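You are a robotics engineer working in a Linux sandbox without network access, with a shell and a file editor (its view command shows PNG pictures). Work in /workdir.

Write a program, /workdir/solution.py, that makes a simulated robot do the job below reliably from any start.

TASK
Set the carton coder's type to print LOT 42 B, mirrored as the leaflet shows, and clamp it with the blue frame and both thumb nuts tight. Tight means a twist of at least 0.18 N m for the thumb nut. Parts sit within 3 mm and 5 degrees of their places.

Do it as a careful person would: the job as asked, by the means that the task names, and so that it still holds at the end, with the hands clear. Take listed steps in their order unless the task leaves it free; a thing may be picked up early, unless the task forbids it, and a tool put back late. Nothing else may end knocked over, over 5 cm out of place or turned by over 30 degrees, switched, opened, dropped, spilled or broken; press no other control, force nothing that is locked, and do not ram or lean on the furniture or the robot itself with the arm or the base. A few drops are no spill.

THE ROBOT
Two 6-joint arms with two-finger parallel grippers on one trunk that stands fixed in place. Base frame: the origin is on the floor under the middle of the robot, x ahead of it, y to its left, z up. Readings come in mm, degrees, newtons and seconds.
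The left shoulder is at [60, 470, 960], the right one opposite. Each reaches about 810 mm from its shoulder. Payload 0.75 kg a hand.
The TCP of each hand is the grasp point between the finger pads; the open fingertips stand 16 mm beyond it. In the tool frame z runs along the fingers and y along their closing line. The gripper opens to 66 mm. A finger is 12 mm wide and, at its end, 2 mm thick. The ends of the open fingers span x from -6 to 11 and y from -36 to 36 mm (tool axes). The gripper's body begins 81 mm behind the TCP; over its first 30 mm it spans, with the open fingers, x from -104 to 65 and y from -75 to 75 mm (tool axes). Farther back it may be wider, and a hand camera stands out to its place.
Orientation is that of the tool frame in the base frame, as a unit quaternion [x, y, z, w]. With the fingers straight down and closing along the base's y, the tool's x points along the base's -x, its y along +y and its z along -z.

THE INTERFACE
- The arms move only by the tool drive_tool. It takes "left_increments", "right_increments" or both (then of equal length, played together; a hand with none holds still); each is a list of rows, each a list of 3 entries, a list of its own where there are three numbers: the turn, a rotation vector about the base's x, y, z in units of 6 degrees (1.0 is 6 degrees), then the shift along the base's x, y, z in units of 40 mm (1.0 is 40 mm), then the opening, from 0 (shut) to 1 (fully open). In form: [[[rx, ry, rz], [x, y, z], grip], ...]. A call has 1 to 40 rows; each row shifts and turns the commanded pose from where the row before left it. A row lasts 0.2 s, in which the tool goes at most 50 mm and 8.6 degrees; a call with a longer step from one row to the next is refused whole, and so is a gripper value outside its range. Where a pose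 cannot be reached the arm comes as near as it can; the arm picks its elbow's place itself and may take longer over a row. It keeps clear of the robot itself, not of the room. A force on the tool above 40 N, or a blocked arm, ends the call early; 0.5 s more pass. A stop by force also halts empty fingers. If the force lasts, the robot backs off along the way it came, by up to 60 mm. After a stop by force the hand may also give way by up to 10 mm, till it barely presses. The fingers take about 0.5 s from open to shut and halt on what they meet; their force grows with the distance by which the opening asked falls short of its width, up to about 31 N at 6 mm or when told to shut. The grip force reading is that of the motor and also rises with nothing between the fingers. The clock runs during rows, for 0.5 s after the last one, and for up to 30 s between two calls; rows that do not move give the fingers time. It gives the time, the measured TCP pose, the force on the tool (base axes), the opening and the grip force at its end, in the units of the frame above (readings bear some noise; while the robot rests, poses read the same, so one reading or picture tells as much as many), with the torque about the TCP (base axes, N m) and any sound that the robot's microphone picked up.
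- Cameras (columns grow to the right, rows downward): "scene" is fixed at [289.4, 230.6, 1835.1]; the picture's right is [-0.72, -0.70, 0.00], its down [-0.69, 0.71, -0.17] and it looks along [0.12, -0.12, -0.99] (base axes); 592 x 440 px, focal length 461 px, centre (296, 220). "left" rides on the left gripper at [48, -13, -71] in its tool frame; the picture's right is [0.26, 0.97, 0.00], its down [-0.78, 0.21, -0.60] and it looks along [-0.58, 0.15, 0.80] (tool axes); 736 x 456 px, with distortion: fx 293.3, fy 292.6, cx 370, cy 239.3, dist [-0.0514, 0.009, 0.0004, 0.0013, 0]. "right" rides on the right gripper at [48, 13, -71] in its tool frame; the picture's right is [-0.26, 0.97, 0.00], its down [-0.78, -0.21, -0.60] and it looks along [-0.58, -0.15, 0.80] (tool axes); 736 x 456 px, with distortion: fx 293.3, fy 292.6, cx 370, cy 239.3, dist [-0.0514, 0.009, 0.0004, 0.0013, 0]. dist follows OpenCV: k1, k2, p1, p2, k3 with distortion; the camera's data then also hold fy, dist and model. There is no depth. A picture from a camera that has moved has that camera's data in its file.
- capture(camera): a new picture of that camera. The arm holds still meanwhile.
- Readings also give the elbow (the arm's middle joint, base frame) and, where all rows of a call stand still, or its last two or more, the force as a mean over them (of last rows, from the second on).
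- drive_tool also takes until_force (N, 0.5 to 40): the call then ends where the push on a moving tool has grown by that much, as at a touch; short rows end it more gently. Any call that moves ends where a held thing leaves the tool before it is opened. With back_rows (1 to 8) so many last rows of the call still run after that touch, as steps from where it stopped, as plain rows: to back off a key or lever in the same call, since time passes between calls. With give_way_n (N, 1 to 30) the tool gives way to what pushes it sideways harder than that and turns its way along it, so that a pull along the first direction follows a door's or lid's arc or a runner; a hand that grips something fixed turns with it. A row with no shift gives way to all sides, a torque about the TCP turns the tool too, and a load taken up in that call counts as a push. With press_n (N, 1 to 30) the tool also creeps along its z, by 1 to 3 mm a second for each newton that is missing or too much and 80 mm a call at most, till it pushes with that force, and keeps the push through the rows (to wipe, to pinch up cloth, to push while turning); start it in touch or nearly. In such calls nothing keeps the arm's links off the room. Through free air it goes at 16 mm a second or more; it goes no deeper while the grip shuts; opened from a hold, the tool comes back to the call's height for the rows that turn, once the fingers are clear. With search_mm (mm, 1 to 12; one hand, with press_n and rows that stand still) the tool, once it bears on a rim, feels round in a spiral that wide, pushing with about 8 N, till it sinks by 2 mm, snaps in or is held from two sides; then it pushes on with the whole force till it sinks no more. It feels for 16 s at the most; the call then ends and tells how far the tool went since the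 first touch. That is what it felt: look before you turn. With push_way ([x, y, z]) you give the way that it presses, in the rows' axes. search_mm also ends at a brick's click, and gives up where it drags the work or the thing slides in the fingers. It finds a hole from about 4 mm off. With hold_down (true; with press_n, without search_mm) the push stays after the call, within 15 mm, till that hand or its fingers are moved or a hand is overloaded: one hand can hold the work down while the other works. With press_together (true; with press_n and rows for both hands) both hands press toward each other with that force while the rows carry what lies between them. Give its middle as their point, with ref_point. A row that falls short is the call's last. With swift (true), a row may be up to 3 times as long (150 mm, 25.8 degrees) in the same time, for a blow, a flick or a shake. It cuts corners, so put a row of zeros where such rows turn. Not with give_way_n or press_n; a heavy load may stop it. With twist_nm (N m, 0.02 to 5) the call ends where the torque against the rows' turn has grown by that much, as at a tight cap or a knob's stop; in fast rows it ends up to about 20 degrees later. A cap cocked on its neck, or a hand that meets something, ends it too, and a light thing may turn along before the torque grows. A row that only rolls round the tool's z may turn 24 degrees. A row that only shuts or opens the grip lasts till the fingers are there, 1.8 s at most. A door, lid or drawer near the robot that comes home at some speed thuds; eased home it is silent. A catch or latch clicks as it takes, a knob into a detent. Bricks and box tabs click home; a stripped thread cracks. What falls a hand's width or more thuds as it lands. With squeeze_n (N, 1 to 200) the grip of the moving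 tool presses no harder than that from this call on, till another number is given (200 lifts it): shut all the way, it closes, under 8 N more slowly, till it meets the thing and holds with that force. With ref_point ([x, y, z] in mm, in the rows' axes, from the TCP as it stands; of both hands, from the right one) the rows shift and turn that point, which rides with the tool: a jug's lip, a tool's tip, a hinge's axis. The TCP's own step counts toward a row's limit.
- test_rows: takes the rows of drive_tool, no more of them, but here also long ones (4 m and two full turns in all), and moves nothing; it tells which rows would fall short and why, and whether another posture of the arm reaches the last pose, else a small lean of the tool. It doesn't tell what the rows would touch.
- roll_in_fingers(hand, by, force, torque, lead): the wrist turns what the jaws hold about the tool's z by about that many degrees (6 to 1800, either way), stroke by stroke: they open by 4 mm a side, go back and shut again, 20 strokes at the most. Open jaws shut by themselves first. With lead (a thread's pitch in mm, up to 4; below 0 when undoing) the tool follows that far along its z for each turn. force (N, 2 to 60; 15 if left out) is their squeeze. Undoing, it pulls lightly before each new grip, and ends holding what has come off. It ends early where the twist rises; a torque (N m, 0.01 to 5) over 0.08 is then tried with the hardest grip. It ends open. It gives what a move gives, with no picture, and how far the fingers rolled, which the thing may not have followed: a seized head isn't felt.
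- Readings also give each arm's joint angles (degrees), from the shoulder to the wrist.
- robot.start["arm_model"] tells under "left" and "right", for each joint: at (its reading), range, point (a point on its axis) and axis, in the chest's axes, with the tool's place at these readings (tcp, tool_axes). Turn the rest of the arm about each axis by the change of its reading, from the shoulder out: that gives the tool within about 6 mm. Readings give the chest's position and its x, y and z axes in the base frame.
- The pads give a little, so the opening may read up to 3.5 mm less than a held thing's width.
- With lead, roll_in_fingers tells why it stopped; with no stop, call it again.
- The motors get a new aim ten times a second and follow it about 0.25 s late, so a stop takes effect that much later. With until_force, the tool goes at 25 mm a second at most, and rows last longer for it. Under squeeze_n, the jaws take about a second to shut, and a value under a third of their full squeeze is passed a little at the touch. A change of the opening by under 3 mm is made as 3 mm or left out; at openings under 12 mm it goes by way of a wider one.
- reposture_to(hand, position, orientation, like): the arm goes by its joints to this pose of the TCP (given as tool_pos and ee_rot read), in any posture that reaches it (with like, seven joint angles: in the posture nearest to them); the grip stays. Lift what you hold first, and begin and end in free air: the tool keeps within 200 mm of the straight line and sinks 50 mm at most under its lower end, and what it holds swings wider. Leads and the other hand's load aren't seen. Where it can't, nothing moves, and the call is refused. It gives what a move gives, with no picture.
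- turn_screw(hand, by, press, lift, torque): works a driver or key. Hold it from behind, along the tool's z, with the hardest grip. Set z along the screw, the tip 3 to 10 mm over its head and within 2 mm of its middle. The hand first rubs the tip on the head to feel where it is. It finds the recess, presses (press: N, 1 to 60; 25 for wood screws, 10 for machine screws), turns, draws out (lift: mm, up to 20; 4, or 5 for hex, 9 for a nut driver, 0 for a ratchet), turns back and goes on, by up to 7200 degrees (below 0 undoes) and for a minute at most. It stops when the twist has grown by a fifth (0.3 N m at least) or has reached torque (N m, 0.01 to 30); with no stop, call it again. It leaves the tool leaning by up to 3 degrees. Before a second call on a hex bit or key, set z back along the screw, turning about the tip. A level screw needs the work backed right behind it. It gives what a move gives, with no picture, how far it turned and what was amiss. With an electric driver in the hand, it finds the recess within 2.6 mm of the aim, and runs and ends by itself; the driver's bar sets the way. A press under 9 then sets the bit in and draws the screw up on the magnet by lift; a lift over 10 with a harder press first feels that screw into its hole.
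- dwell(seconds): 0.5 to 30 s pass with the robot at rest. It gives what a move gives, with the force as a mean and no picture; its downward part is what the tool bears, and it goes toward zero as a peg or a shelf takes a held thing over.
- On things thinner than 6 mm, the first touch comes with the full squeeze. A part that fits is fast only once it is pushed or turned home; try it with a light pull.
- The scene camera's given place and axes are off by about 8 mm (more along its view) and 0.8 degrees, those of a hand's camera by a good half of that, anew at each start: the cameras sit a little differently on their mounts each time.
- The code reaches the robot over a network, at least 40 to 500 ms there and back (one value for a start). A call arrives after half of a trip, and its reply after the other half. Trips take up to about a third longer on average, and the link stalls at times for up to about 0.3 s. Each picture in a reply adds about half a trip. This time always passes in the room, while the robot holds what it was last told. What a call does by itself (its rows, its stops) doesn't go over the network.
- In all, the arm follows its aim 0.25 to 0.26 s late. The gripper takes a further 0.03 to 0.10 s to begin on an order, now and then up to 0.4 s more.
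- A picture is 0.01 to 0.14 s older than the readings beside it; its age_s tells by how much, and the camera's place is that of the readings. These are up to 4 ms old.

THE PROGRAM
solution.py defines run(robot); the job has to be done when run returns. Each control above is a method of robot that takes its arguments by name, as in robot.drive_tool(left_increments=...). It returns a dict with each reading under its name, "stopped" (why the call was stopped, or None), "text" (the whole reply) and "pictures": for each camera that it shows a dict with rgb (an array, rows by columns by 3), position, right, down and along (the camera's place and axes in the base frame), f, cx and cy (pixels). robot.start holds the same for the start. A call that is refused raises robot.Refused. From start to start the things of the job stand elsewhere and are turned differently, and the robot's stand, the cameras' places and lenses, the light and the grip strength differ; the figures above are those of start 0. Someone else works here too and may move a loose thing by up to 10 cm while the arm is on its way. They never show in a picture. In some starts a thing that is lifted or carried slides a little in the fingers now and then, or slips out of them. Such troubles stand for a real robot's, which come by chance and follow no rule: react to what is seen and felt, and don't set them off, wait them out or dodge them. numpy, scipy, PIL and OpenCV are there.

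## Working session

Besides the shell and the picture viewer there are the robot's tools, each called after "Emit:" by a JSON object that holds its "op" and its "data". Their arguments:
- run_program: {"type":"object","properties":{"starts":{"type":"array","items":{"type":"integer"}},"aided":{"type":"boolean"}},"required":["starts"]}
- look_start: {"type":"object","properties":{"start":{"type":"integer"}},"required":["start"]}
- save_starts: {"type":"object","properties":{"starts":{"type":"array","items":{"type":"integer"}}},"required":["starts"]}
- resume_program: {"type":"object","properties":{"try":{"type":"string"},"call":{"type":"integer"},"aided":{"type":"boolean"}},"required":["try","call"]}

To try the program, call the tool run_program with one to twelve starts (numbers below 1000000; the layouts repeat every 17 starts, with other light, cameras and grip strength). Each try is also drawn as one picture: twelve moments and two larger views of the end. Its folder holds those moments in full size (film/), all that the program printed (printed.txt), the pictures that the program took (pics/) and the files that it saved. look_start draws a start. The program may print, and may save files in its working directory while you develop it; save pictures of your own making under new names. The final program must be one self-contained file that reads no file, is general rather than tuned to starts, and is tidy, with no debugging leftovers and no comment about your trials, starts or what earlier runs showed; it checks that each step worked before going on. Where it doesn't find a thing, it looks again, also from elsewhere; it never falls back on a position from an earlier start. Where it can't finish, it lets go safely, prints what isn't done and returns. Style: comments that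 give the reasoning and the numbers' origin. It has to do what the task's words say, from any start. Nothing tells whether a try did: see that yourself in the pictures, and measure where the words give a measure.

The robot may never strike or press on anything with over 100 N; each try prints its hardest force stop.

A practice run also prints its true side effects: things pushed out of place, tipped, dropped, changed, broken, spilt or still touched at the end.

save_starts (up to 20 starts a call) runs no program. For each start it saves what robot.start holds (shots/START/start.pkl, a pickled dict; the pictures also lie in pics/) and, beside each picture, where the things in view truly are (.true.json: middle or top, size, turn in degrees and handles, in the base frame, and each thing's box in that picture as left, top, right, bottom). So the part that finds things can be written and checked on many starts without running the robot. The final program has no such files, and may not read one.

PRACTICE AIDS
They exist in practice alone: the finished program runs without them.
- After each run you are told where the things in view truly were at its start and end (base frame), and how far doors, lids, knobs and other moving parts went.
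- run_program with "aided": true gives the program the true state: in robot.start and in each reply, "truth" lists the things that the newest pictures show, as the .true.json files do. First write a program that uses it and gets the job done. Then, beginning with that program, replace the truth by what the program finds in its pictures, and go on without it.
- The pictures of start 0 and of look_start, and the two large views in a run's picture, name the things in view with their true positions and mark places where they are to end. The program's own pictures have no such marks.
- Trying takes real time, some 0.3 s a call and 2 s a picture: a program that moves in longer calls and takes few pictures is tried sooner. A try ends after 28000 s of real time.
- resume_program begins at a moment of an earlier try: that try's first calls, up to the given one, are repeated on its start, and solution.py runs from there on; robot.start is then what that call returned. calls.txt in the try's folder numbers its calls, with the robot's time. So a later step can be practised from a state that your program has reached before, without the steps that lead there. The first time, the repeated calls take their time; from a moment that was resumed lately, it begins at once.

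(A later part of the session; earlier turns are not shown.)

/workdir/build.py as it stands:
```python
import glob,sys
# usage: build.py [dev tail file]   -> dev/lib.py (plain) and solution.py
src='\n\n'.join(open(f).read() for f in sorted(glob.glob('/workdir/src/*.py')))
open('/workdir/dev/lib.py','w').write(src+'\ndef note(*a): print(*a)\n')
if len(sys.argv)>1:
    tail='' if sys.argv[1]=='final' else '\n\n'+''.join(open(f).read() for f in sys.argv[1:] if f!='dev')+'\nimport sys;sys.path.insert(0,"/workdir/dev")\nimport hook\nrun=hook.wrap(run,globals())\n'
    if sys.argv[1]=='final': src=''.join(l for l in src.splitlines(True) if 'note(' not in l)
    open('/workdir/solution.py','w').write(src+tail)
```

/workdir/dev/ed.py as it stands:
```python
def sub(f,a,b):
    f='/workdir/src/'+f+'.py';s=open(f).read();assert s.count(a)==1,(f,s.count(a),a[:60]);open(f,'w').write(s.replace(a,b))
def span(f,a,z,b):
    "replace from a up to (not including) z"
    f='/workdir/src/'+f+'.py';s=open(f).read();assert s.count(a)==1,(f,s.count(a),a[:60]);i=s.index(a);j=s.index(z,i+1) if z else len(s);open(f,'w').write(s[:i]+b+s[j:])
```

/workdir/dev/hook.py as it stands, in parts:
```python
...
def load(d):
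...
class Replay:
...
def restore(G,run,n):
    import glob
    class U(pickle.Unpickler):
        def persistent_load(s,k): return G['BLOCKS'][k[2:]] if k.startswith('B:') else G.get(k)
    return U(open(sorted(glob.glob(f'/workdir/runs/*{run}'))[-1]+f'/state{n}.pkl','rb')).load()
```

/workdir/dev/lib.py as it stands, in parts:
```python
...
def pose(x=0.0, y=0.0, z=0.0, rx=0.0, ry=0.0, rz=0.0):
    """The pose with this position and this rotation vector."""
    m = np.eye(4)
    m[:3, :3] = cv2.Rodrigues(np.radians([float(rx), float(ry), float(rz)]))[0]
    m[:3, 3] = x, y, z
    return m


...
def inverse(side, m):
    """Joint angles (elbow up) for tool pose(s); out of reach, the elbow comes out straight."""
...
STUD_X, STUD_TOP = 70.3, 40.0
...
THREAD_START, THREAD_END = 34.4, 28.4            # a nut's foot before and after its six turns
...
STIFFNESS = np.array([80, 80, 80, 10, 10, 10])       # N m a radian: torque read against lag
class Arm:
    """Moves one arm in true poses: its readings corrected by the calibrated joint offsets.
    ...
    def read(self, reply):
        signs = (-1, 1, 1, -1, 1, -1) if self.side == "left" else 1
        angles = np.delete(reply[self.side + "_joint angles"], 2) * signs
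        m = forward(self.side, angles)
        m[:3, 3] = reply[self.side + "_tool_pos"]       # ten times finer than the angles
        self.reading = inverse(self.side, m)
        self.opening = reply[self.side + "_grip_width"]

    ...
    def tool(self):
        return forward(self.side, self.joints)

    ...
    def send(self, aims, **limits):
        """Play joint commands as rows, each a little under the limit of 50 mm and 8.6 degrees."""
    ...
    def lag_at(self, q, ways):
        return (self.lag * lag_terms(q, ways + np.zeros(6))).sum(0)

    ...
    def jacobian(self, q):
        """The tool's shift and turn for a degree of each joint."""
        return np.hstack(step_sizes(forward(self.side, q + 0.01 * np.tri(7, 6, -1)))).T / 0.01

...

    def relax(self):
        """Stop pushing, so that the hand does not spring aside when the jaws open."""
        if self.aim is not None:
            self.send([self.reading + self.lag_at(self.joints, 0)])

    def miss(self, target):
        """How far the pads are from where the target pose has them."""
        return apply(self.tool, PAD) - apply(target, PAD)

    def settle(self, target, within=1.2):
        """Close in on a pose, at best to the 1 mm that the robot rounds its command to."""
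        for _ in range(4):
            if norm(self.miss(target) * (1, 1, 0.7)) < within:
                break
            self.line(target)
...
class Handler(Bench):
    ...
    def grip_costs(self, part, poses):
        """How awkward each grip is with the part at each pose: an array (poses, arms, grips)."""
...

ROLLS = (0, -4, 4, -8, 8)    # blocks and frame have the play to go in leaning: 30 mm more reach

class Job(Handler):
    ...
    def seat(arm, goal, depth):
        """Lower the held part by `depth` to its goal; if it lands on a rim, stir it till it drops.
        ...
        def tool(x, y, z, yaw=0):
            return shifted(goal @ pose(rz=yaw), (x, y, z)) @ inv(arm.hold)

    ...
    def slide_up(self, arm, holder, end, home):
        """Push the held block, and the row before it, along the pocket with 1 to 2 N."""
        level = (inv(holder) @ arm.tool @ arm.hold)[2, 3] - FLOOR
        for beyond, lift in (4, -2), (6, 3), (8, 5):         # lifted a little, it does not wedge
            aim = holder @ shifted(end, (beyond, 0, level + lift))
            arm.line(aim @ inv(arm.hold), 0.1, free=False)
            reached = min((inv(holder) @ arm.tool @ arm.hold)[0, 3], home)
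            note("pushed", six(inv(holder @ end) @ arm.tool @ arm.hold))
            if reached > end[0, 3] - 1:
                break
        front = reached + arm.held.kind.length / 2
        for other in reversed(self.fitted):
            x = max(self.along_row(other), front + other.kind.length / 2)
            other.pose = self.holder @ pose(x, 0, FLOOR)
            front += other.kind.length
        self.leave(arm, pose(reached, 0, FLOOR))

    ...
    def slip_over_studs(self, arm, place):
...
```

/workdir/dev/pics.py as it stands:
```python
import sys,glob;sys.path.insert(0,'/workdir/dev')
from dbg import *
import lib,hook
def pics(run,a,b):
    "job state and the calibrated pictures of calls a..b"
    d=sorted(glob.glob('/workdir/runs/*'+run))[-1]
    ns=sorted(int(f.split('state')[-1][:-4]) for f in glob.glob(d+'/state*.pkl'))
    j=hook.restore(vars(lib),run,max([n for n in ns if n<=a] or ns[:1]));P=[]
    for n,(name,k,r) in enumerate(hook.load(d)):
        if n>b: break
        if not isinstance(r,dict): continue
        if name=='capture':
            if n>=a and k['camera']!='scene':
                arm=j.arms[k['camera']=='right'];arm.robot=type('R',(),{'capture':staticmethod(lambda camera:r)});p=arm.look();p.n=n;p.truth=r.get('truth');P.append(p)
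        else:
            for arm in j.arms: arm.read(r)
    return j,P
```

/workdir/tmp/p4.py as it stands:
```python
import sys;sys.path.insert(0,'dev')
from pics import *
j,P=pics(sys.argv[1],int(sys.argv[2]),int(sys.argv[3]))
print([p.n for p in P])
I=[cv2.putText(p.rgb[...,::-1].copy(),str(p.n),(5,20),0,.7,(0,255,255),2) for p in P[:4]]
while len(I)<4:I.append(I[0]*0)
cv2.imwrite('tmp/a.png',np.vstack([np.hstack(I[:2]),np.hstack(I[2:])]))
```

```bash
cd /workdir && grep -n TROUBLE runs/044_start{95,215}/out.txt | cut -c1-110; ./o 044_start95 'TW|at grip|STATE|REPLY|spot' 9000 | grep -B12 -A3 "does not sit" | sed -E 's/^\[([0-9]+) [0-9]+s\]/\1/' | cut -c1-120; ./o 044_start215 'TW|at grip|STATE|REPLY|spot' 9000 | grep -B62 -A8 "does not go" | sed -E 's/^\[([0-9]+) [0-9]+s\]/\1/' | awk '!/seat/ || ++n%5==1' | cut -c1-120
```

```text
runs/044_start95/out.txt:29:[76 181s] TROUBLE the LOT is not where it was
runs/044_start95/out.txt:80:[174 368s] TROUBLE the 4 does not sit in its place
runs/044_start95/out.txt:102:[251 531s] TROUBLE the 4 is not where it was
runs/044_start95/out.txt:122:[349 720s] TROUBLE the right arm halted: stopped in row 3 (right hand): the held 
runs/044_start95/out.txt:271:[712 1489s] TROUBLE the nut does not sit in its place
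runs/044_start215/out.txt:176:[293 774s] TROUBLE the nut does not go over the stud
152 hold 4 0.74 [-0.55 -0. 0.06] 0.97 [0.08 0.78 4.07]
152 entry -5.30 -1.30 -1.30 0.00 -5.30
155 hold 4 1.00 [-0.08 0.01 -0.02] 0.99 [-0.09 0.21 -0.2 ]
155 sight 0.97 149 [0.36 -0.18 -0.09 0.27 0.09 -0.06]
158 seat [0.88 0.6 3.75 -0.01 0.02 0.07] 17.10
159 seat [-0.32 -0.03 -2.86 0.08 0.18 0.18] 17.10
160 pushed [-1.22 -1.41 -2.39 0.26 0.94 0. ]
161 pushed [-1.17 -2.37 5.69 0.37 1.25 0.02]
162 pushed [-0.86 -4.26 8.59 0. 1.35 -0. ]
168 inspect LOT 1.00 [0.55 -0.58 -0.2 -0.59 0.82 0.3 ] 0.63
170 inspect 4 0.45 [1.29 1.44 1.06 0.06 0.5 -0.69] 0.32
174 inspect 4 0.71 [1.11 3.09 2.25 -1.63 0.32 -1.97] 0.39
174 TROUBLE the 4 does not sit in its place
181 inspect LOT 0.99 [0.83 -0.56 -0.09 -0.47 0.14 0.39] 0.63
181 inspect 4 0.60 [1.24 2.92 2.14 -1.79 0.11 -4.03] 0.34
185 inspect 4 0.60 [0.62 2.29 1.44 -1.49 0.45 -6.66] 0.32
--
485 measure nut 0.81 60 [-0.37 0.16 0.66 0.17 0.07 -0.2 ]
689 inspect nut 0.73 [-1.27 0.62 0.3 0.95 0.98 -2.1 ] 0.74
689 plan nut left 0 15.00 0.06 0.07 0.07
692 measure nut 1.00 60 [0.77 0.83 0.84 -0.14 0.09 -0.98]
695 shut [-0.63 1.63 -1.9 ] 24.60 25.60
697 hold nut 1.00 [0.44 0.05 -0.02] 1.00 [0.35 0.32 -1.67]
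699 hold nut 0.95 [-0.16 -0.04 -0.02] 0.95 [-0.24 -0.28 -1.33]
699 sight 0.99 84 [-0.15 -0.2 -0.08 -0.44 -0.01 0.08]
701 seat [0.93 0.04 1.74 -0.25 0.41 -0.15] 24.30
702 seat [0.95 -0.01 1.72 -0.19 0.54 -0.27] 24.30
708 inspect nut 0.17 [1.46 -0.05 -1.66 -1.33 0.58 1.18] 0.17
712 inspect nut 0.20 [-0.52 -1.98 -0.99 1.62 -0.31 1.13] 0.17
712 TROUBLE the nut does not sit in its place
716 inspect nut 0.20 [-0.36 0.88 5.92 1.2 0.27 0.32] 0.18
720 inspect nut 0.16 [-0.64 -0.21 2.2 1.57 -0.17 1.02] 0.15
734 parts A 0.82 1, 7 0.80 0, nut 0.97 179, 1 0.81 0,
203 seat [-1.62 0.85 14.16 0.6 0.53 0.15] 35.30
213 inspect frame 0.95 [0.37 0.45 -1.42 -1.07 -0.43 -0.11] 0.95
213 plan nut left 0 0.00 0.00 5.89 0.00
216 measure nut 0.92 66 [1.54 0.99 -0.04 -0.61 -0.4 -0.08]
219 shut [0.3 0.64 -0.01] 24.50 25.60
221 hold nut 0.89 [0.48 0.07 0. ] 0.89 [0.48 0.56 0.01]
224 hold nut 0.87 [0. 0.07 0.01] 0.87 [-0. 0.44 0.34]
225 put down [0.73 -0.49 0.39]
231 plan nut right 0 -52.50 2.60 1.94 0.00
234 measure nut 0.95 57 [3.22 -2.98 -0.8 -0.04 -2.02 0.34]
237 shut [-1.05 -0.07 -0.57] 24.80 25.60
239 hold nut 0.66 [0.29 0.37 -0.06] 0.81 [0.9 3.98 -0.16]
241 hold nut 0.91 [-0.12 -0.05 -0.12] 0.88 [-0.24 -1.04 -2.01]
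241 sight 0.82 14 [-0.14 0.42 -0.41 0.04 0.04 0.31]
245 seat [-0.32 -0.93 4.48 -0.03 -0.1 0.06] 24.80
250 seat [1.51 -0.45 4.1 -0.64 -0.61 -0.59] 24.80
255 seat [0.92 -3.08 4.14 0.13 -0.39 1. ] 24.80
259 hold nut 0.88 [-0.42 -0.24 -0.19] 0.89 [-0.16 -0.98 -2.76]
259 sight 0.76 13 [-0.43 0.53 -0.32 0.02 0.03 0.26]
264 seat [0.38 -0.46 4.75 -0.53 -0.58 0.52] 24.80
269 seat [1.05 -2.36 4.57 0.32 -0.42 -0.42] 24.80
274 seat [3.33 0.86 4.44 -0.48 -0.63 0.71] 25.10
277 hold nut 0.90 [0.21 0.04 -0.14] 0.88 [0.22 -0.63 -3.03]
277 sight 0.88 14 [-0.39 0.55 -0.33 0.01 0.03 0.25]
283 seat [-0.12 -2.22 4.09 0.06 -0.16 -0.32] 25.10
288 seat [2.23 -0.73 4.26 -0.6 -0.39 1.07] 25.10
293 TROUBLE the nut does not go over the stud
295 put down [2.05 -0.13 -0.8 ]
302 inspect frame 0.98 [1.25 0.42 -0.77 -1.53 0.09 0.02] 0.97
312 parts 1 0.85 0, 7 0.80 0, A 0.79 1, nut 0.79 5, nut 0.80 4,
312 plan nut right 0 0.00 0.01 0.00 0.00
314 measure nut 0.97 58 [0.22 0.3 -0.27 0.03 -0.06 1.52]
317 shut [0.23 0.17 0.68] 24.50 25.60
319 hold nut 0.87 [0.56 -0.13 0.01] 0.88 [0.49 -0.61 1.12]
322 hold nut 0.85 [-0.11 0.15 -0. ] 0.81 [-0.1 0.71 -0.2 ]
```

```bash
cd /workdir && python3 tmp/p4.py 044_start95 697 709; grep -h -A0 "seat" runs/044_start{257,247,281,116,44}/out.txt | awk '$NF>23 && $NF<27' | cut -c1-90 | awk 'NR%2==0'; ./w 044_start95 712 800 'hold|sight' | cut -c1-110 | grep -v "spot.* [A17] "
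```

```text
[697, 699, 706, 708]
[210 449s] seat [-2.45  1.06  4.88  0.21  0.06 -0.22] 24.30
[212 453s] seat [ 0.42  0.61 -0.66  0.28 -0.11 -0.26] 24.10
[485 1034s] seat [ 0.31 -0.15  0.58  0.24 -0.23  0.  ] 24.70
[273 599s] seat [-0.73  0.04  0.9   0.25 -0.08 -0.06] 24.40
[453 1022s] seat [ 0.43  0.43  5.26 -0.09 -0.14 -0.01] 24.80
[455 1027s] seat [-0.31  0.98  5.28  0.04 -0.2   0.36] 24.80
[457 1033s] seat [-0.76  0.58  5.26 -0.12 -0.05 -0.31] 24.80
[459 1039s] seat [-0.33  0.48  5.07 -0.01 -0.33 -0.61] 24.80
[461 1045s] seat [-0.62 -1.1  -0.75 -0.19  0.14 -0.21] 24.80
[241 525s] seat [ 1.95  1.1   6.98  0.27 -0.43 -0.4 ] 24.40
[243 530s] seat [ 0.86  1.23  6.86  0.51 -0.08 -0.2 ] 24.40
[245 534s] seat [-0.28  0.05  0.83 -0.01 -0.84 -0.12] 24.40
[425 960s] seat [-2.09  2.39  6.93  0.03  0.1  -0.28] 24.80
[427 965s] seat [-3.13  2.26  6.76  0.07  0.09  0.17] 24.80
[429 970s] seat [-3.13  2.78  6.65  0.02 -0.06  0.11] 24.80
[431 976s] seat [-3.82  2.46  6.81  0.03  0.13 -0.52] 24.80
[433 982s] seat [ 0.52 -0.78  0.97 -0.14 -0.13 -0.08] 24.80
[319 670s] seat [-0.06 -0.48  0.26  0.17 -0.13  0.02] 24.30
[549 1230s] seat [-0.16 -0.63  4.1   0.04  0.72 -0.46] 24.80
[551 1234s] seat [ 0.38  0.61  0.61 -0.52  0.25 -0.24] 24.80
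[213 453s] seat [ 0.08  0.47  0.73  0.05 -0.21  0.1 ] 24.80
[396 900s] seat [-0.89  0.65  5.19 -0.07 -0.07 -0.58] 24.70
[398 904s] seat [ 0.02  0.02 -0.73  0.04 -0.18 -0.27] 24.70
712 inspect nut 0.20 [-0.52 -1.98 -0.99 1.62 -0.31 1.13] 0.17
712 TROUBLE the nut does not sit in its place
716 inspect nut 0.20 [-0.36 0.88 5.92 1.2 0.27 0.32] 0.18
720 inspect nut 0.16 [-0.64 -0.21 2.2 1.57 -0.17 1.02] 0.15
734 spot [642. 90. 739.] nut 0.97 [646.12 88.52 751.83] 180
734 parts A 0.82 1, 7 0.80 0, nut 0.97 179, 1 0.81 0,
734 plan nut left 0 142.50 2.56 6.60 0.07
736 measure nut 1.00 81 [-0.24 0.05 -0.06 0.29 0.62 -1.02]
739 shut [0.65 -0.29 0.19] 24.30 25.60
744 put down [0.13 0.02 0.95]
750 spot [538. 284. 739.] nut 0.88 [537.29 284.24 752.8 ] 85
750 plan nut left 0 52.50 0.55 2.97 0.07
752 measure nut 0.89 70 [-0.08 -0.54 -0.46 -0.74 1.65 -0.3 ]
756 shut [-0.2 0.63 -1.21] 24.30 25.60
761 put down [0.72 0.56 0.89]
767 spot [539. 287. 739.] nut 0.87 [539.01 286.7 752.05] 7
767 plan nut left 0 15.00 0.02 0.07 0.07
769 measure nut 1.00 60 [-0.5 0.21 -0.28 -0.02 0.23 -0.54]
774 shut [1.1 0.52 0.98] 24.30 25.60
781 seat [1.68 0.97 5.88 0.48 0.38 -0.36] 24.30
782 seat [-1.81 -0.7 5.25 0.12 0.88 -0.44] 24.30
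783 seat [-1.75 0.27 1.56 -0.09 1.37 0.07] 24.30
784 seat [-0.81 0.17 0.16 0.12 0.91 -0.05] 24.30
790 inspect nut 0.79 [0.82 -0.77 -0.34 -1.86 -1.1 -0.83] 0.80
790 strokes left -22.50 90 1.06
792 measure nut 0.89 67 [0.48 -0.21 -0.2 0.3 -0.58 -0.5 ]
```

View /workdir/tmp/a.png

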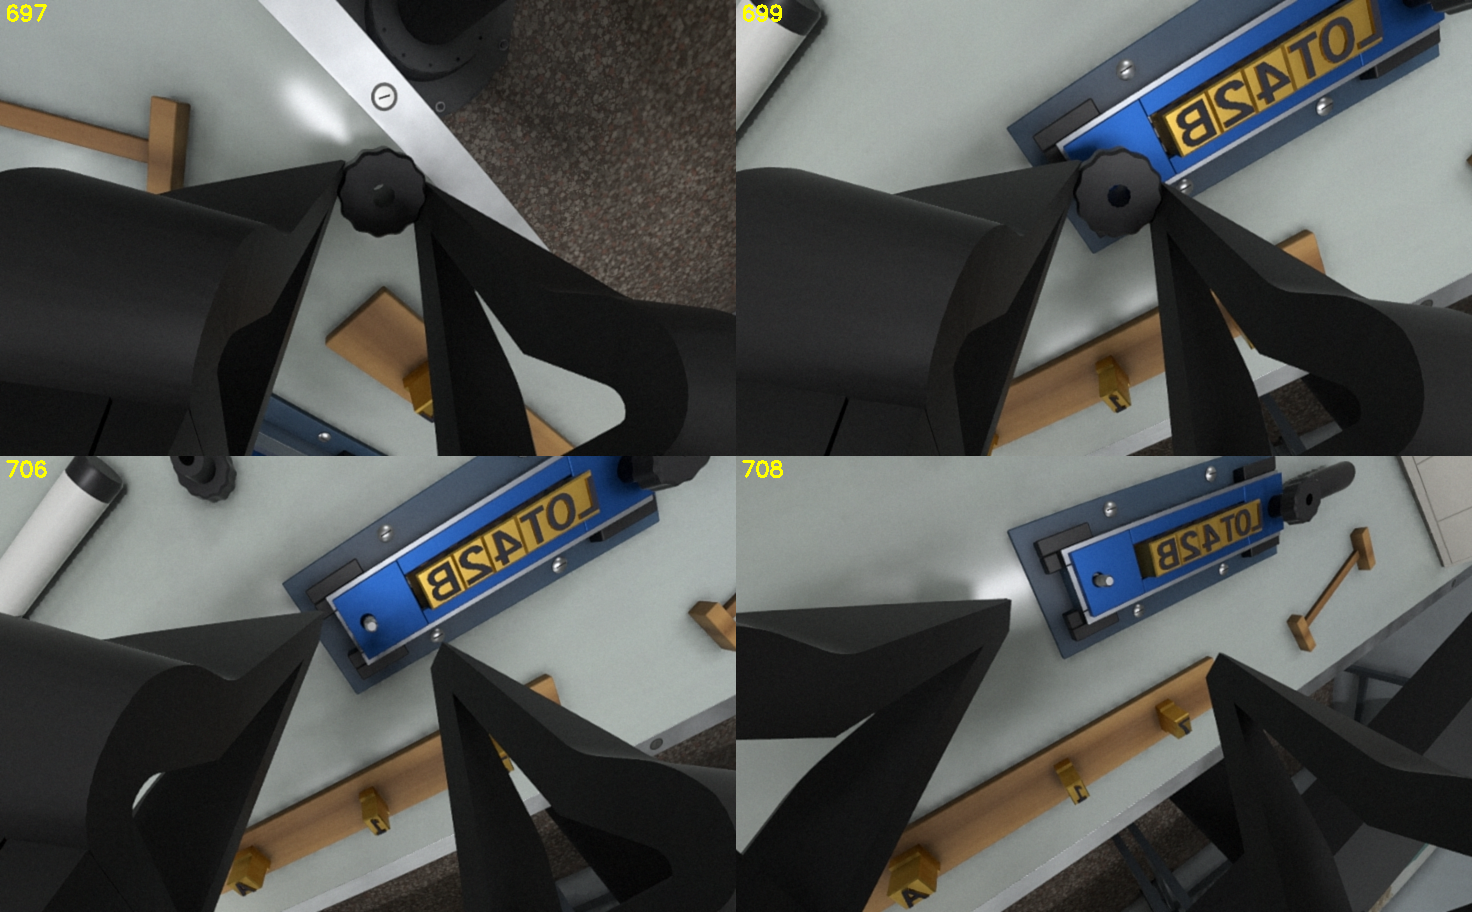

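```bash
cd /workdir && python3 - <<'E'
import sys,pickle;sys.path.insert(0,'dev')
import hook
C=[]
for n,(name,k,r) in enumerate(hook.load('runs/044_start95')):
    if n>706:break
    if n>=699:
        C.append((name,k))
        if name!='capture': print(n,name,len(k['left_increments']),r['left_tool_pos'],r['left_grip_width'],r['left_ft_force'],[l for l in r['text'].split('\n') if not l.startswith(('left','right','chest','time'))])
open('solution.py','w').write('''
C=%r
def run(robot):
    for name,k in C:
        r=getattr(robot,name)(**k)
        print(name,r.get('left_tool_pos'),r.get('left_grip_width'),[(t['centre'],t.get('tilt')) for t in r.get('truth',[]) if 'nut' in t['name']])
'''%C)
E
grep -c np.float solution.py; sed -i '1i import numpy as np' solution.py
```

```text
700 drive_tool 5 [533.2, 82.7, 814.2] 24.5 [-4.3, 2.1, 1.7] []
701 drive_tool 8 [532.7, 83.4, 801.8] 24.3 [-0.8, -1.2, 4.3] []
702 drive_tool 5 [532.7, 83.3, 801.8] 24.3 [-1.5, 2.8, -0.8] []
703 drive_tool 1 [533.2, 82.9, 807.5] 24.3 [-9.3, 7.3, 0.9] []
704 drive_tool 2 [533.4, 82.4, 809.0] 37.4 [-0.6, 1.1, 0.5] []
705 drive_tool 7 [535.2, 82.3, 840.6] 37.4 [0.7, -0.8, -4.3] []
0
```

Emit:
{"op": "resume_program", "data": {"try": "044_start95", "call": 698, "aided": true}}

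```text
start 95: the program ran to its end; ended at 1484 s after 8 calls; force stops 0; side effects: none; picture: runs/045_start95/film.png
truly, at the start (base frame, mm): letter b type block middle [406.0, 315.0, 754.0], turned 104.0 degrees; figure two type block middle [601.0, 320.0, 754.0], turned 52.0 degrees; figure four type block middle [571.0, 190.0, 754.0], turned -162.0 degrees; word lot type block middle [411.0, 4.0, 759.0], turned 117.0 degrees; clamp frame middle [384.0, -147.0, 755.0], turned -74.0 degrees; thumb nut middle [328.0, -18.0, 752.0], turned -124.0 degrees; thumb nut middle [500.0, 178.0, 752.0], turned -58.0 degrees; letter a type block middle [457.0, 276.0, 762.0], turned -103.0 degrees; figure one type block middle [432.0, 164.0, 762.0], turned -103.0 degrees; type board middle [436.0, 179.0, 744.0], turned -103.0 degrees; marker cap middle [678.0, 234.0, 748.0], turned -4.0 degrees; figure seven type block middle [413.0, 75.0, 762.0], turned -103.0 degrees; frame rest middle [384.0, -147.0, 746.0], turned -74.0 degrees; marker pen middle [675.0, 181.0, 749.0], turned -4.0 degrees; type holder middle [510.0, -37.0, 762.0], turned -102.0 degrees; packing slip middle [814.0, 242.0, 741.0], turned 72.0 degrees
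truly, at the end (base frame, mm): letter b type block middle [527.0, 40.0, 768.0], turned -102.0 degrees; figure two type block middle [524.0, 24.0, 768.0], turned -102.0 degrees; figure four type block middle [521.0, 9.0, 768.0], turned -102.0 degrees; word lot type block middle [515.0, -17.0, 768.0], turned -102.0 degrees; clamp frame middle [521.0, 8.0, 765.0], turned 78.0 degrees; thumb nut middle [599.0, 26.0, 751.0], turned 62.0 degrees; thumb nut middle [506.0, -61.0, 780.0], turned -124.0 degrees; type holder middle [511.0, -36.0, 762.0], turned -102.0 degrees; figure seven type block middle [413.0, 75.0, 762.0], turned -103.0 degrees; figure one type block middle [432.0, 164.0, 762.0], turned -103.0 degrees; type board middle [436.0, 179.0, 744.0], turned -103.0 degrees; marker pen middle [675.0, 181.0, 749.0], turned -4.0 degrees; letter a type block middle [457.0, 276.0, 762.0], turned -103.0 degrees; marker cap middle [678.0, 234.0, 748.0], turned -4.0 degrees; packing slip middle [760.0, 79.0, 741.0], turned 83.0 degrees; frame rest middle [384.0, -147.0, 746.0], turned -74.0 degrees
truly, parts that move: rear open box tuck flap turns from 10 (shut) to 80 (open) degrees: 62 at the start, 62 to 62 on the way, 62 at the end; rear open box lid turns from 0 (shut) to 115 (open) degrees: 115 at the start, 115 to 115 on the way, 115 at the end; rear open box right dust flap turns from 0 (shut) to 150 (open) degrees: 112 at the start, 112 to 112 on the way, 112 at the end; rear open box left dust flap turns from 0 (shut) to 150 (open) degrees: 112 at the start, 112 to 112 on the way, 112 at the end
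capture None None [([535.0, 76.0, 802.0], 1), ([505.0, -61.0, 780.0], 0)]
drive_tool [533.2, 82.8, 814.2] 24.5 [([536.0, 75.0, 799.0], 0), ([505.0, -61.0, 780.0], 0)]
drive_tool [532.9, 83.5, 801.8] 24.3 [([535.0, 76.0, 786.0], 1), ([506.0, -61.0, 780.0], 1)]
drive_tool [532.9, 83.4, 801.8] 24.3 [([535.0, 76.0, 786.0], 1), ([506.0, -61.0, 780.0], 0)]
drive_tool [533.4, 82.4, 808.1] 24.3 [([535.0, 75.0, 792.0], 1), ([506.0, -61.0, 780.0], 0)]
drive_tool [534.3, 81.2, 809.3] 37.4 [([599.0, 26.0, 751.0], 66), ([506.0, -61.0, 780.0], 0)]
drive_tool [534.9, 81.9, 840.3] 37.4 [([599.0, 26.0, 751.0], 66), ([506.0, -61.0, 780.0], 0)]
capture None None [([599.0, 26.0, 751.0], 66), ([506.0, -61.0, 780.0], 0)]
```

```bash
cd /workdir && cat > tmp/rl.py <<'E'
import sys,pickle,glob;sys.path.insert(0,'dev')
import numpy as np
np.set_printoptions(suppress=True,precision=1,linewidth=200)
A=[]
for d in sorted(glob.glob('runs/03[78]_*')+glob.glob('runs/044_*')):
    f=open(d+'/log.pkl','rb');L=[]
    while 1:
        try: name,k,r=pickle.load(f)
        except EOFError: break
        if isinstance(r,dict): r.pop('pictures')
        L.append((name,k,r))
    for n,(name,k,r) in enumerate(L[:-1]):
        if name!='drive_tool': continue
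        s=list(k)[0].split('_')[0];rows=k[s+'_increments']
        if len(rows)==1 and rows[0][2]==0 and L[n-1][0]=='drive_tool' and L[n+1][0]=='drive_tool':
            P=[np.array(L[i][2][s+'_tool_pos']) for i in(n-1,n,n+1)]
            reach=np.linalg.norm(P[0][:2]-(60,470 if s=='left' else -470))
            A.append((P[1][2]-P[0][2],P[2][2]-P[0][2],rows[0][1][2]*40,np.linalg.norm((P[2]-P[0])[:2]),reach,r[s+'_grip_width'],L[n-1][2][s+'_ft_force'][2],r[s+'_ft_force'][2],int(d.split('start')[1]),n))
            if d.endswith('95') and n==703:
                for i in range(700,704): print(i,np.cumsum([x[1][2]*40 for x in L[i][1]['left_increments']]))
A=np.array(A);print(len(A));print(np.percentile(A[:,:4],[0,10,50,90,97,100],axis=0));print(A[np.argsort(-A[:,0])[:14]])
E
python3 tmp/rl.py
```

```text
700 [ 6.6  0.9 -1.7 -2.4 -2.4]
701 [  0.5  -5.   -8.4 -11.8 -13.8 -14.7 -14.9 -14.9]
702 [11.1 14.4 13.7 13.3 13.3]
703 [-0.]
159
[[-1.3 -2.  -5.5  0.1]
 [-0.1 -0.3 -3.6  0.2]
 [ 0.1  0.1 10.   0.6]
 [ 0.7  1.7 16.1  1.5]
 [ 2.1  4.6 18.2  2.1]
 [ 5.7  7.2 26.7  4. ]]
[[  5.7   7.2  -0.    1.1 610.7  24.3  -0.8   0.9  95.  703. ]
 [  4.1   6.4  17.9   1.7 592.5  24.1   7.7  -0.7  53.  410. ]
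 [  3.6   5.2  12.8   4.  557.6  17.5   6.2   0.  160.  118. ]
 [  3.5   4.7  16.5   3.2 580.3  24.7   9.5  -0.2  57.  581. ]
 [  2.2   2.6   8.6   0.4 639.   17.    5.3  -0.3  53.  131. ]
 [  2.    3.2   9.7   1.  636.5  17.    5.8   1.1  95.  412. ]
 [  1.8   4.6  10.    2.1 613.2  24.8   6.1  -1.5 116.  552. ]
 [  1.8   3.   12.4   2.6 629.2  17.1   5.4   0.5  95.  432. ]
 [  1.7   1.7  12.8   1.4 554.3  17.4   6.6  -0.3 146.   92. ]
 [  1.6   1.4  15.4   1.4 598.   35.3   4.8  -0.3 281.   84. ]
 [  1.6   0.6  -1.6   1.5 609.   24.3   1.4  -0.6  95.  785. ]
 [  1.1   1.7   9.2   1.6 643.4  17.    7.1   0.5  95.  391. ]
 [  1.1   4.7  -0.7   1.6 635.   24.5   1.8   0.1 215.  509. ]
 [  1.   -0.1  16.1   1.3 580.8  24.4   6.8  -1.5  55.  204. ]]
```

```bash
cd /workdir && cat > tmp/rp.py <<'E'
import sys;sys.path.insert(0,'dev')
import lib,hook,numpy as np
from lib import *
j=hook.restore(vars(lib),'044_start95',697)
R=hook.Replay('runs/044_start95',703)
for i in range(697): next(R.L)
R.n=697
for a in j.arms:a.robot=R
arm=j.arms[0]
lib.note=lambda *a:print(*a) if a[0]=='seat' else 0
old=Arm.aims_along
def aa(s,path,pace,ways):
    r=old(s,path,pace,ways);print(R.n+1,'dq',path[-1]-path[0],'ways',ways,'->',r[1],'aim-read',s.aim-s.reading);return r
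Arm.aims_along=aa
print(arm.lag)
places=np.array([pose(-STUD_X, 0, THREAD_START, rz=yaw) for yaw in range(0, 360, 15)])
c=j.grip_costs(arm.held,j.holder@places)[:,j.workers.index(arm),arm.grip_index]
try: j.slip_over_studs(arm,places[c.argmin()])
except hook.End: pass
E
python3 build.py; python3 tmp/rp.py
```

```text
[[-0.21 -0.04  0.42 -0.1  -0.25  0.24]
 [ 0.   -1.47 -0.35 -0.49 -0.43  0.  ]
 [ 0.32  0.16  0.33  0.09  0.09  0.29]
 [ 0.    0.64  0.03  0.04 -0.02  0.  ]]
698 dq [ 17.55  -4.71   5.86   8.65 -20.82 -88.07] ways [ 0.94 -1.    1.    0.48 -1.   -0.74] -> [ 1.    1.    1.    0.39 -1.    0.26] aim-read [ 0.09 -2.91  0.85 -0.17 -0.95  0.03]
700 dq [ 0.14  0.05  1.46 -0.46 -1.7  -0.  ] ways [ 1.   -0.04  1.   -1.   -1.    0.12] -> [ 1.    0.46  1.   -1.   -1.    0.11] aim-read [ 0.17 -1.65  2.37 -0.35 -2.06  0.25]
701 dq [ 0.01  0.64  1.64 -0.02 -2.27  0.21] ways [ 1.    0.24  1.   -0.44 -1.    0.33] -> [ 1.    1.    1.   -0.65 -1.    1.  ] aim-read [ 0.14 -1.41  1.76 -0.22 -1.55  0.31]
seat [ 0.93  0.04  1.74 -0.25  0.41 -0.15] 24.3
702 dq [-0.03 -0.16  1.74  0.04 -2.06  0.02] ways [ 0.91  0.34  1.    0.13 -1.    0.85] -> [ 0.64 -1.    1.    0.52 -1.    1.  ] aim-read [ 0.1  -1.33  2.09 -0.17 -2.    0.46]
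seat [ 0.95 -0.01  1.72 -0.19  0.54 -0.27] 24.3
```

```bash
cd /workdir && cat > tmp/rq.py <<'E'
import sys,pickle;sys.path.insert(0,'dev')
import lib,hook,numpy as np
from lib import *
# integrate the commands from the log: aim - reading after each call
def go(d):
    f=open(d+'/log.pkl','rb');cmd={};out=[];n=-1
    A={s:Arm.__new__(Arm) for s in('left','right')}
    for s in A:A[s].side=s
    while 1:
        try: name,k,r=pickle.load(f)
        except EOFError: break
        n+=1
        if not isinstance(r,dict) or name in('capture','start'): 
            if out and name=='capture': out[-1]['cap']=1
            continue
        if name=='reposture_to':
            s=k['hand'];m=pose(*k['position']);m[:3,:3]=Rotation.from_quat(k['orientation']).as_matrix();cmd[s]=m;Q=[inverse(s,m)];rows=[]
        else:
            s=list(k)[0].split('_')[0];rows=k[s+'_increments']
            if r['stopped'] or cmd.get(s) is None: cmd[s]=None;continue
            Q=[inverse(s,cmd[s])]
            for t,v,g in rows:
                m=cmd[s].copy();m[:3,:3]=pose(0,0,0,*np.array(t)*6)[:3,:3]@m[:3,:3];m[:3,3]+=np.array(v)*40;cmd[s]=m;Q.append(inverse(s,m))
        A[s].read(r);out.append(dict(n=n,s=s,Q=np.array(Q),read=A[s].reading,rows=len(rows),cap=0,F=r[s+'_ft_force'],T=r[s+'_wrist_torque'],cmd=cmd[s]))
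    return out
if __name__=='__main__':
  for o in go('runs/044_start95'):
    if 688<o['n']<712:
        a=Arm.__new__(Arm);a.side=o['s'];J=a.jacobian(o['read']);J=np.r_[np.degrees(J[:3])/1000,J[3:]];tau=-J.T@np.r_[o['F'],o['T']]
        print(o['n'],o['s'][0],o['rows'],o['Q'][-1]-o['read'],'by torque',np.degrees(tau/STIFFNESS),o['read'][1:5])
E
python3 tmp/rq.py
```

```text
690 r 28 [-0.46 -0.62 -0.13  0.13  0.19  0.39] by torque [-0.13  0.08  1.07 -0.24  5.    0.62] [-32.81 122.32  -0.2   92.7 ]
691 l 19 [-0.51 -0.86  0.18 -0.61 -0.61  0.13] by torque [  0.06  -0.99  -2.43  -2.32 -14.96  -0.72] [ 53.38  52.86 -13.6   77.27]
693 l 6 [-0.21 -0.63 -0.23 -0.35 -0.29  0.73] by torque [  0.72  -1.14  -2.49  -0.14 -15.59   0.37] [ 58.08  48.52 -14.3   79.61]
694 l 7 [ 0.04 -0.7   0.24 -0.55 -0.28  0.88] by torque [  0.39  -0.67  -1.6    0.32 -10.2    0.62] [ 59.89  48.99 -14.2   77.54]
695 l 2 [ 0.04 -1.1   0.86 -0.56 -0.89  0.94] by torque [  0.34  -0.24  -1.74  -0.52 -13.18   0.22] [ 60.29  48.38 -14.19  78.15]
696 l 7 [ 0.09 -2.91  0.85 -0.17 -0.95  0.03] by torque [-0.01 -1.17 -0.43 -0.63  1.92 -0.45] [ 57.89  46.66 -14.    82.36]
698 l 25 [ 0.17 -1.65  2.37 -0.35 -2.06  0.25] by torque [ 0.22  0.6   0.39  0.63  0.41 -0.4 ] [54.08 50.57 -5.1  63.15]
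700 l 5 [ 0.14 -1.41  1.76 -0.22 -1.55  0.31] by torque [ 0.45  0.29 -0.47  0.93 -4.54  0.22] [54.31 50.76 -5.61 62.53]
701 l 8 [ 0.1  -1.33  2.09 -0.17 -2.    0.46] by torque [0.6  1.86 1.01 1.39 0.86 0.13] [55.51 50.8  -5.7  61.79]
702 l 5 [ 0.02 -2.73  2.48 -0.19 -2.77  0.48] by torque [-0.58 -0.78 -0.87 -1.12 -4.14  0.46] [55.62 50.55 -5.61 62.03]
703 l 1 [-0.21 -1.63  1.32 -0.17 -1.86  0.18] by torque [  0.12  -0.83  -2.03  -0.56 -12.5   -0.2 ] [55.63 49.36 -5.62 63.51]
704 l 2 [-0.19 -1.55  1.45 -0.17 -1.97  0.19] by torque [-0.21  0.16 -0.04 -0.87 -0.64 -0.12] [55.56 49.23 -5.62 63.62]
705 l 7 [-0.17 -3.41  1.59 -0.49 -1.6   0.28] by torque [ 0.13 -1.71 -0.76  0.02  0.88 -0.4 ] [54.31 45.4  -5.01 69.09]
707 l 7 [ 0.26 -3.09  2.02 -0.93 -1.53  1.57] by torque [-0.73  0.33  2.26  1.61 14.6   0.42] [ 46.11  62.35 -29.41  62.24]
709 l 5 [ 0.22 -2.91  1.71 -0.84 -1.47  1.52] by torque [-0.49 -0.53  1.23  0.12 10.62  0.22] [ 45.9   62.74 -29.48  62.14]
711 l 7 [-0.37 -1.8   1.76 -0.4  -1.93  0.29] by torque [ -0.17  -0.98  -2.24  -1.26 -15.19  -0.31] [53.89 44.25 -8.31 65.57]
```

```bash
cd /workdir && python3 - <<'E'
import sys;sys.path.insert(0,'dev')
from ed import *
span('d_arm','''    def relax(self)''','''    def miss(self''','''    def relax(self):
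        """Ease off a push, so that the hand does not spring aside when the jaws open.

        A stretched arm rises by 5 mm for 2 mm of error in its command, which would lift a
        part off its seat.  So it eases off in steps, and only till the hand begins to rise.
        """
        level = self.tool[2, 3]
        for share in (0.4, 0.5, 0.7):
            if self.aim is None or self.tool[2, 3] > level + 0.7:
                break
            slack = self.reading + self.lag_at(self.joints, (0, 0.5, 1, 0, 0, 0))
            self.send([self.aim + share * (slack - self.aim)])

''')
sub('g_job','''(4, -2), (6, 3), (8, 5):         # lifted a little, it does not wedge''','''(4, -2), (5, 2), (7, -3):        # a short lift frees a wedged block''')
sub('g_job','''            if reached > end[0, 3] - 1:''','''            if lift < 0 and reached > end[0, 3] - 1.5:       # the row has 1.6 mm of play''')
sub('g_job','''ROLLS = (0, -4, 4, -8, 8)    # blocks and frame have the play to go in leaning: 30 mm more reach''','''# Blocks and frame have the play to go in leaning sideways, which gives up to 44 mm more reach.
ROLLS = (0, -4, 4, -8, 8, -12, 12)''')
E
python3 build.py dev
```

```text
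(no output)
```

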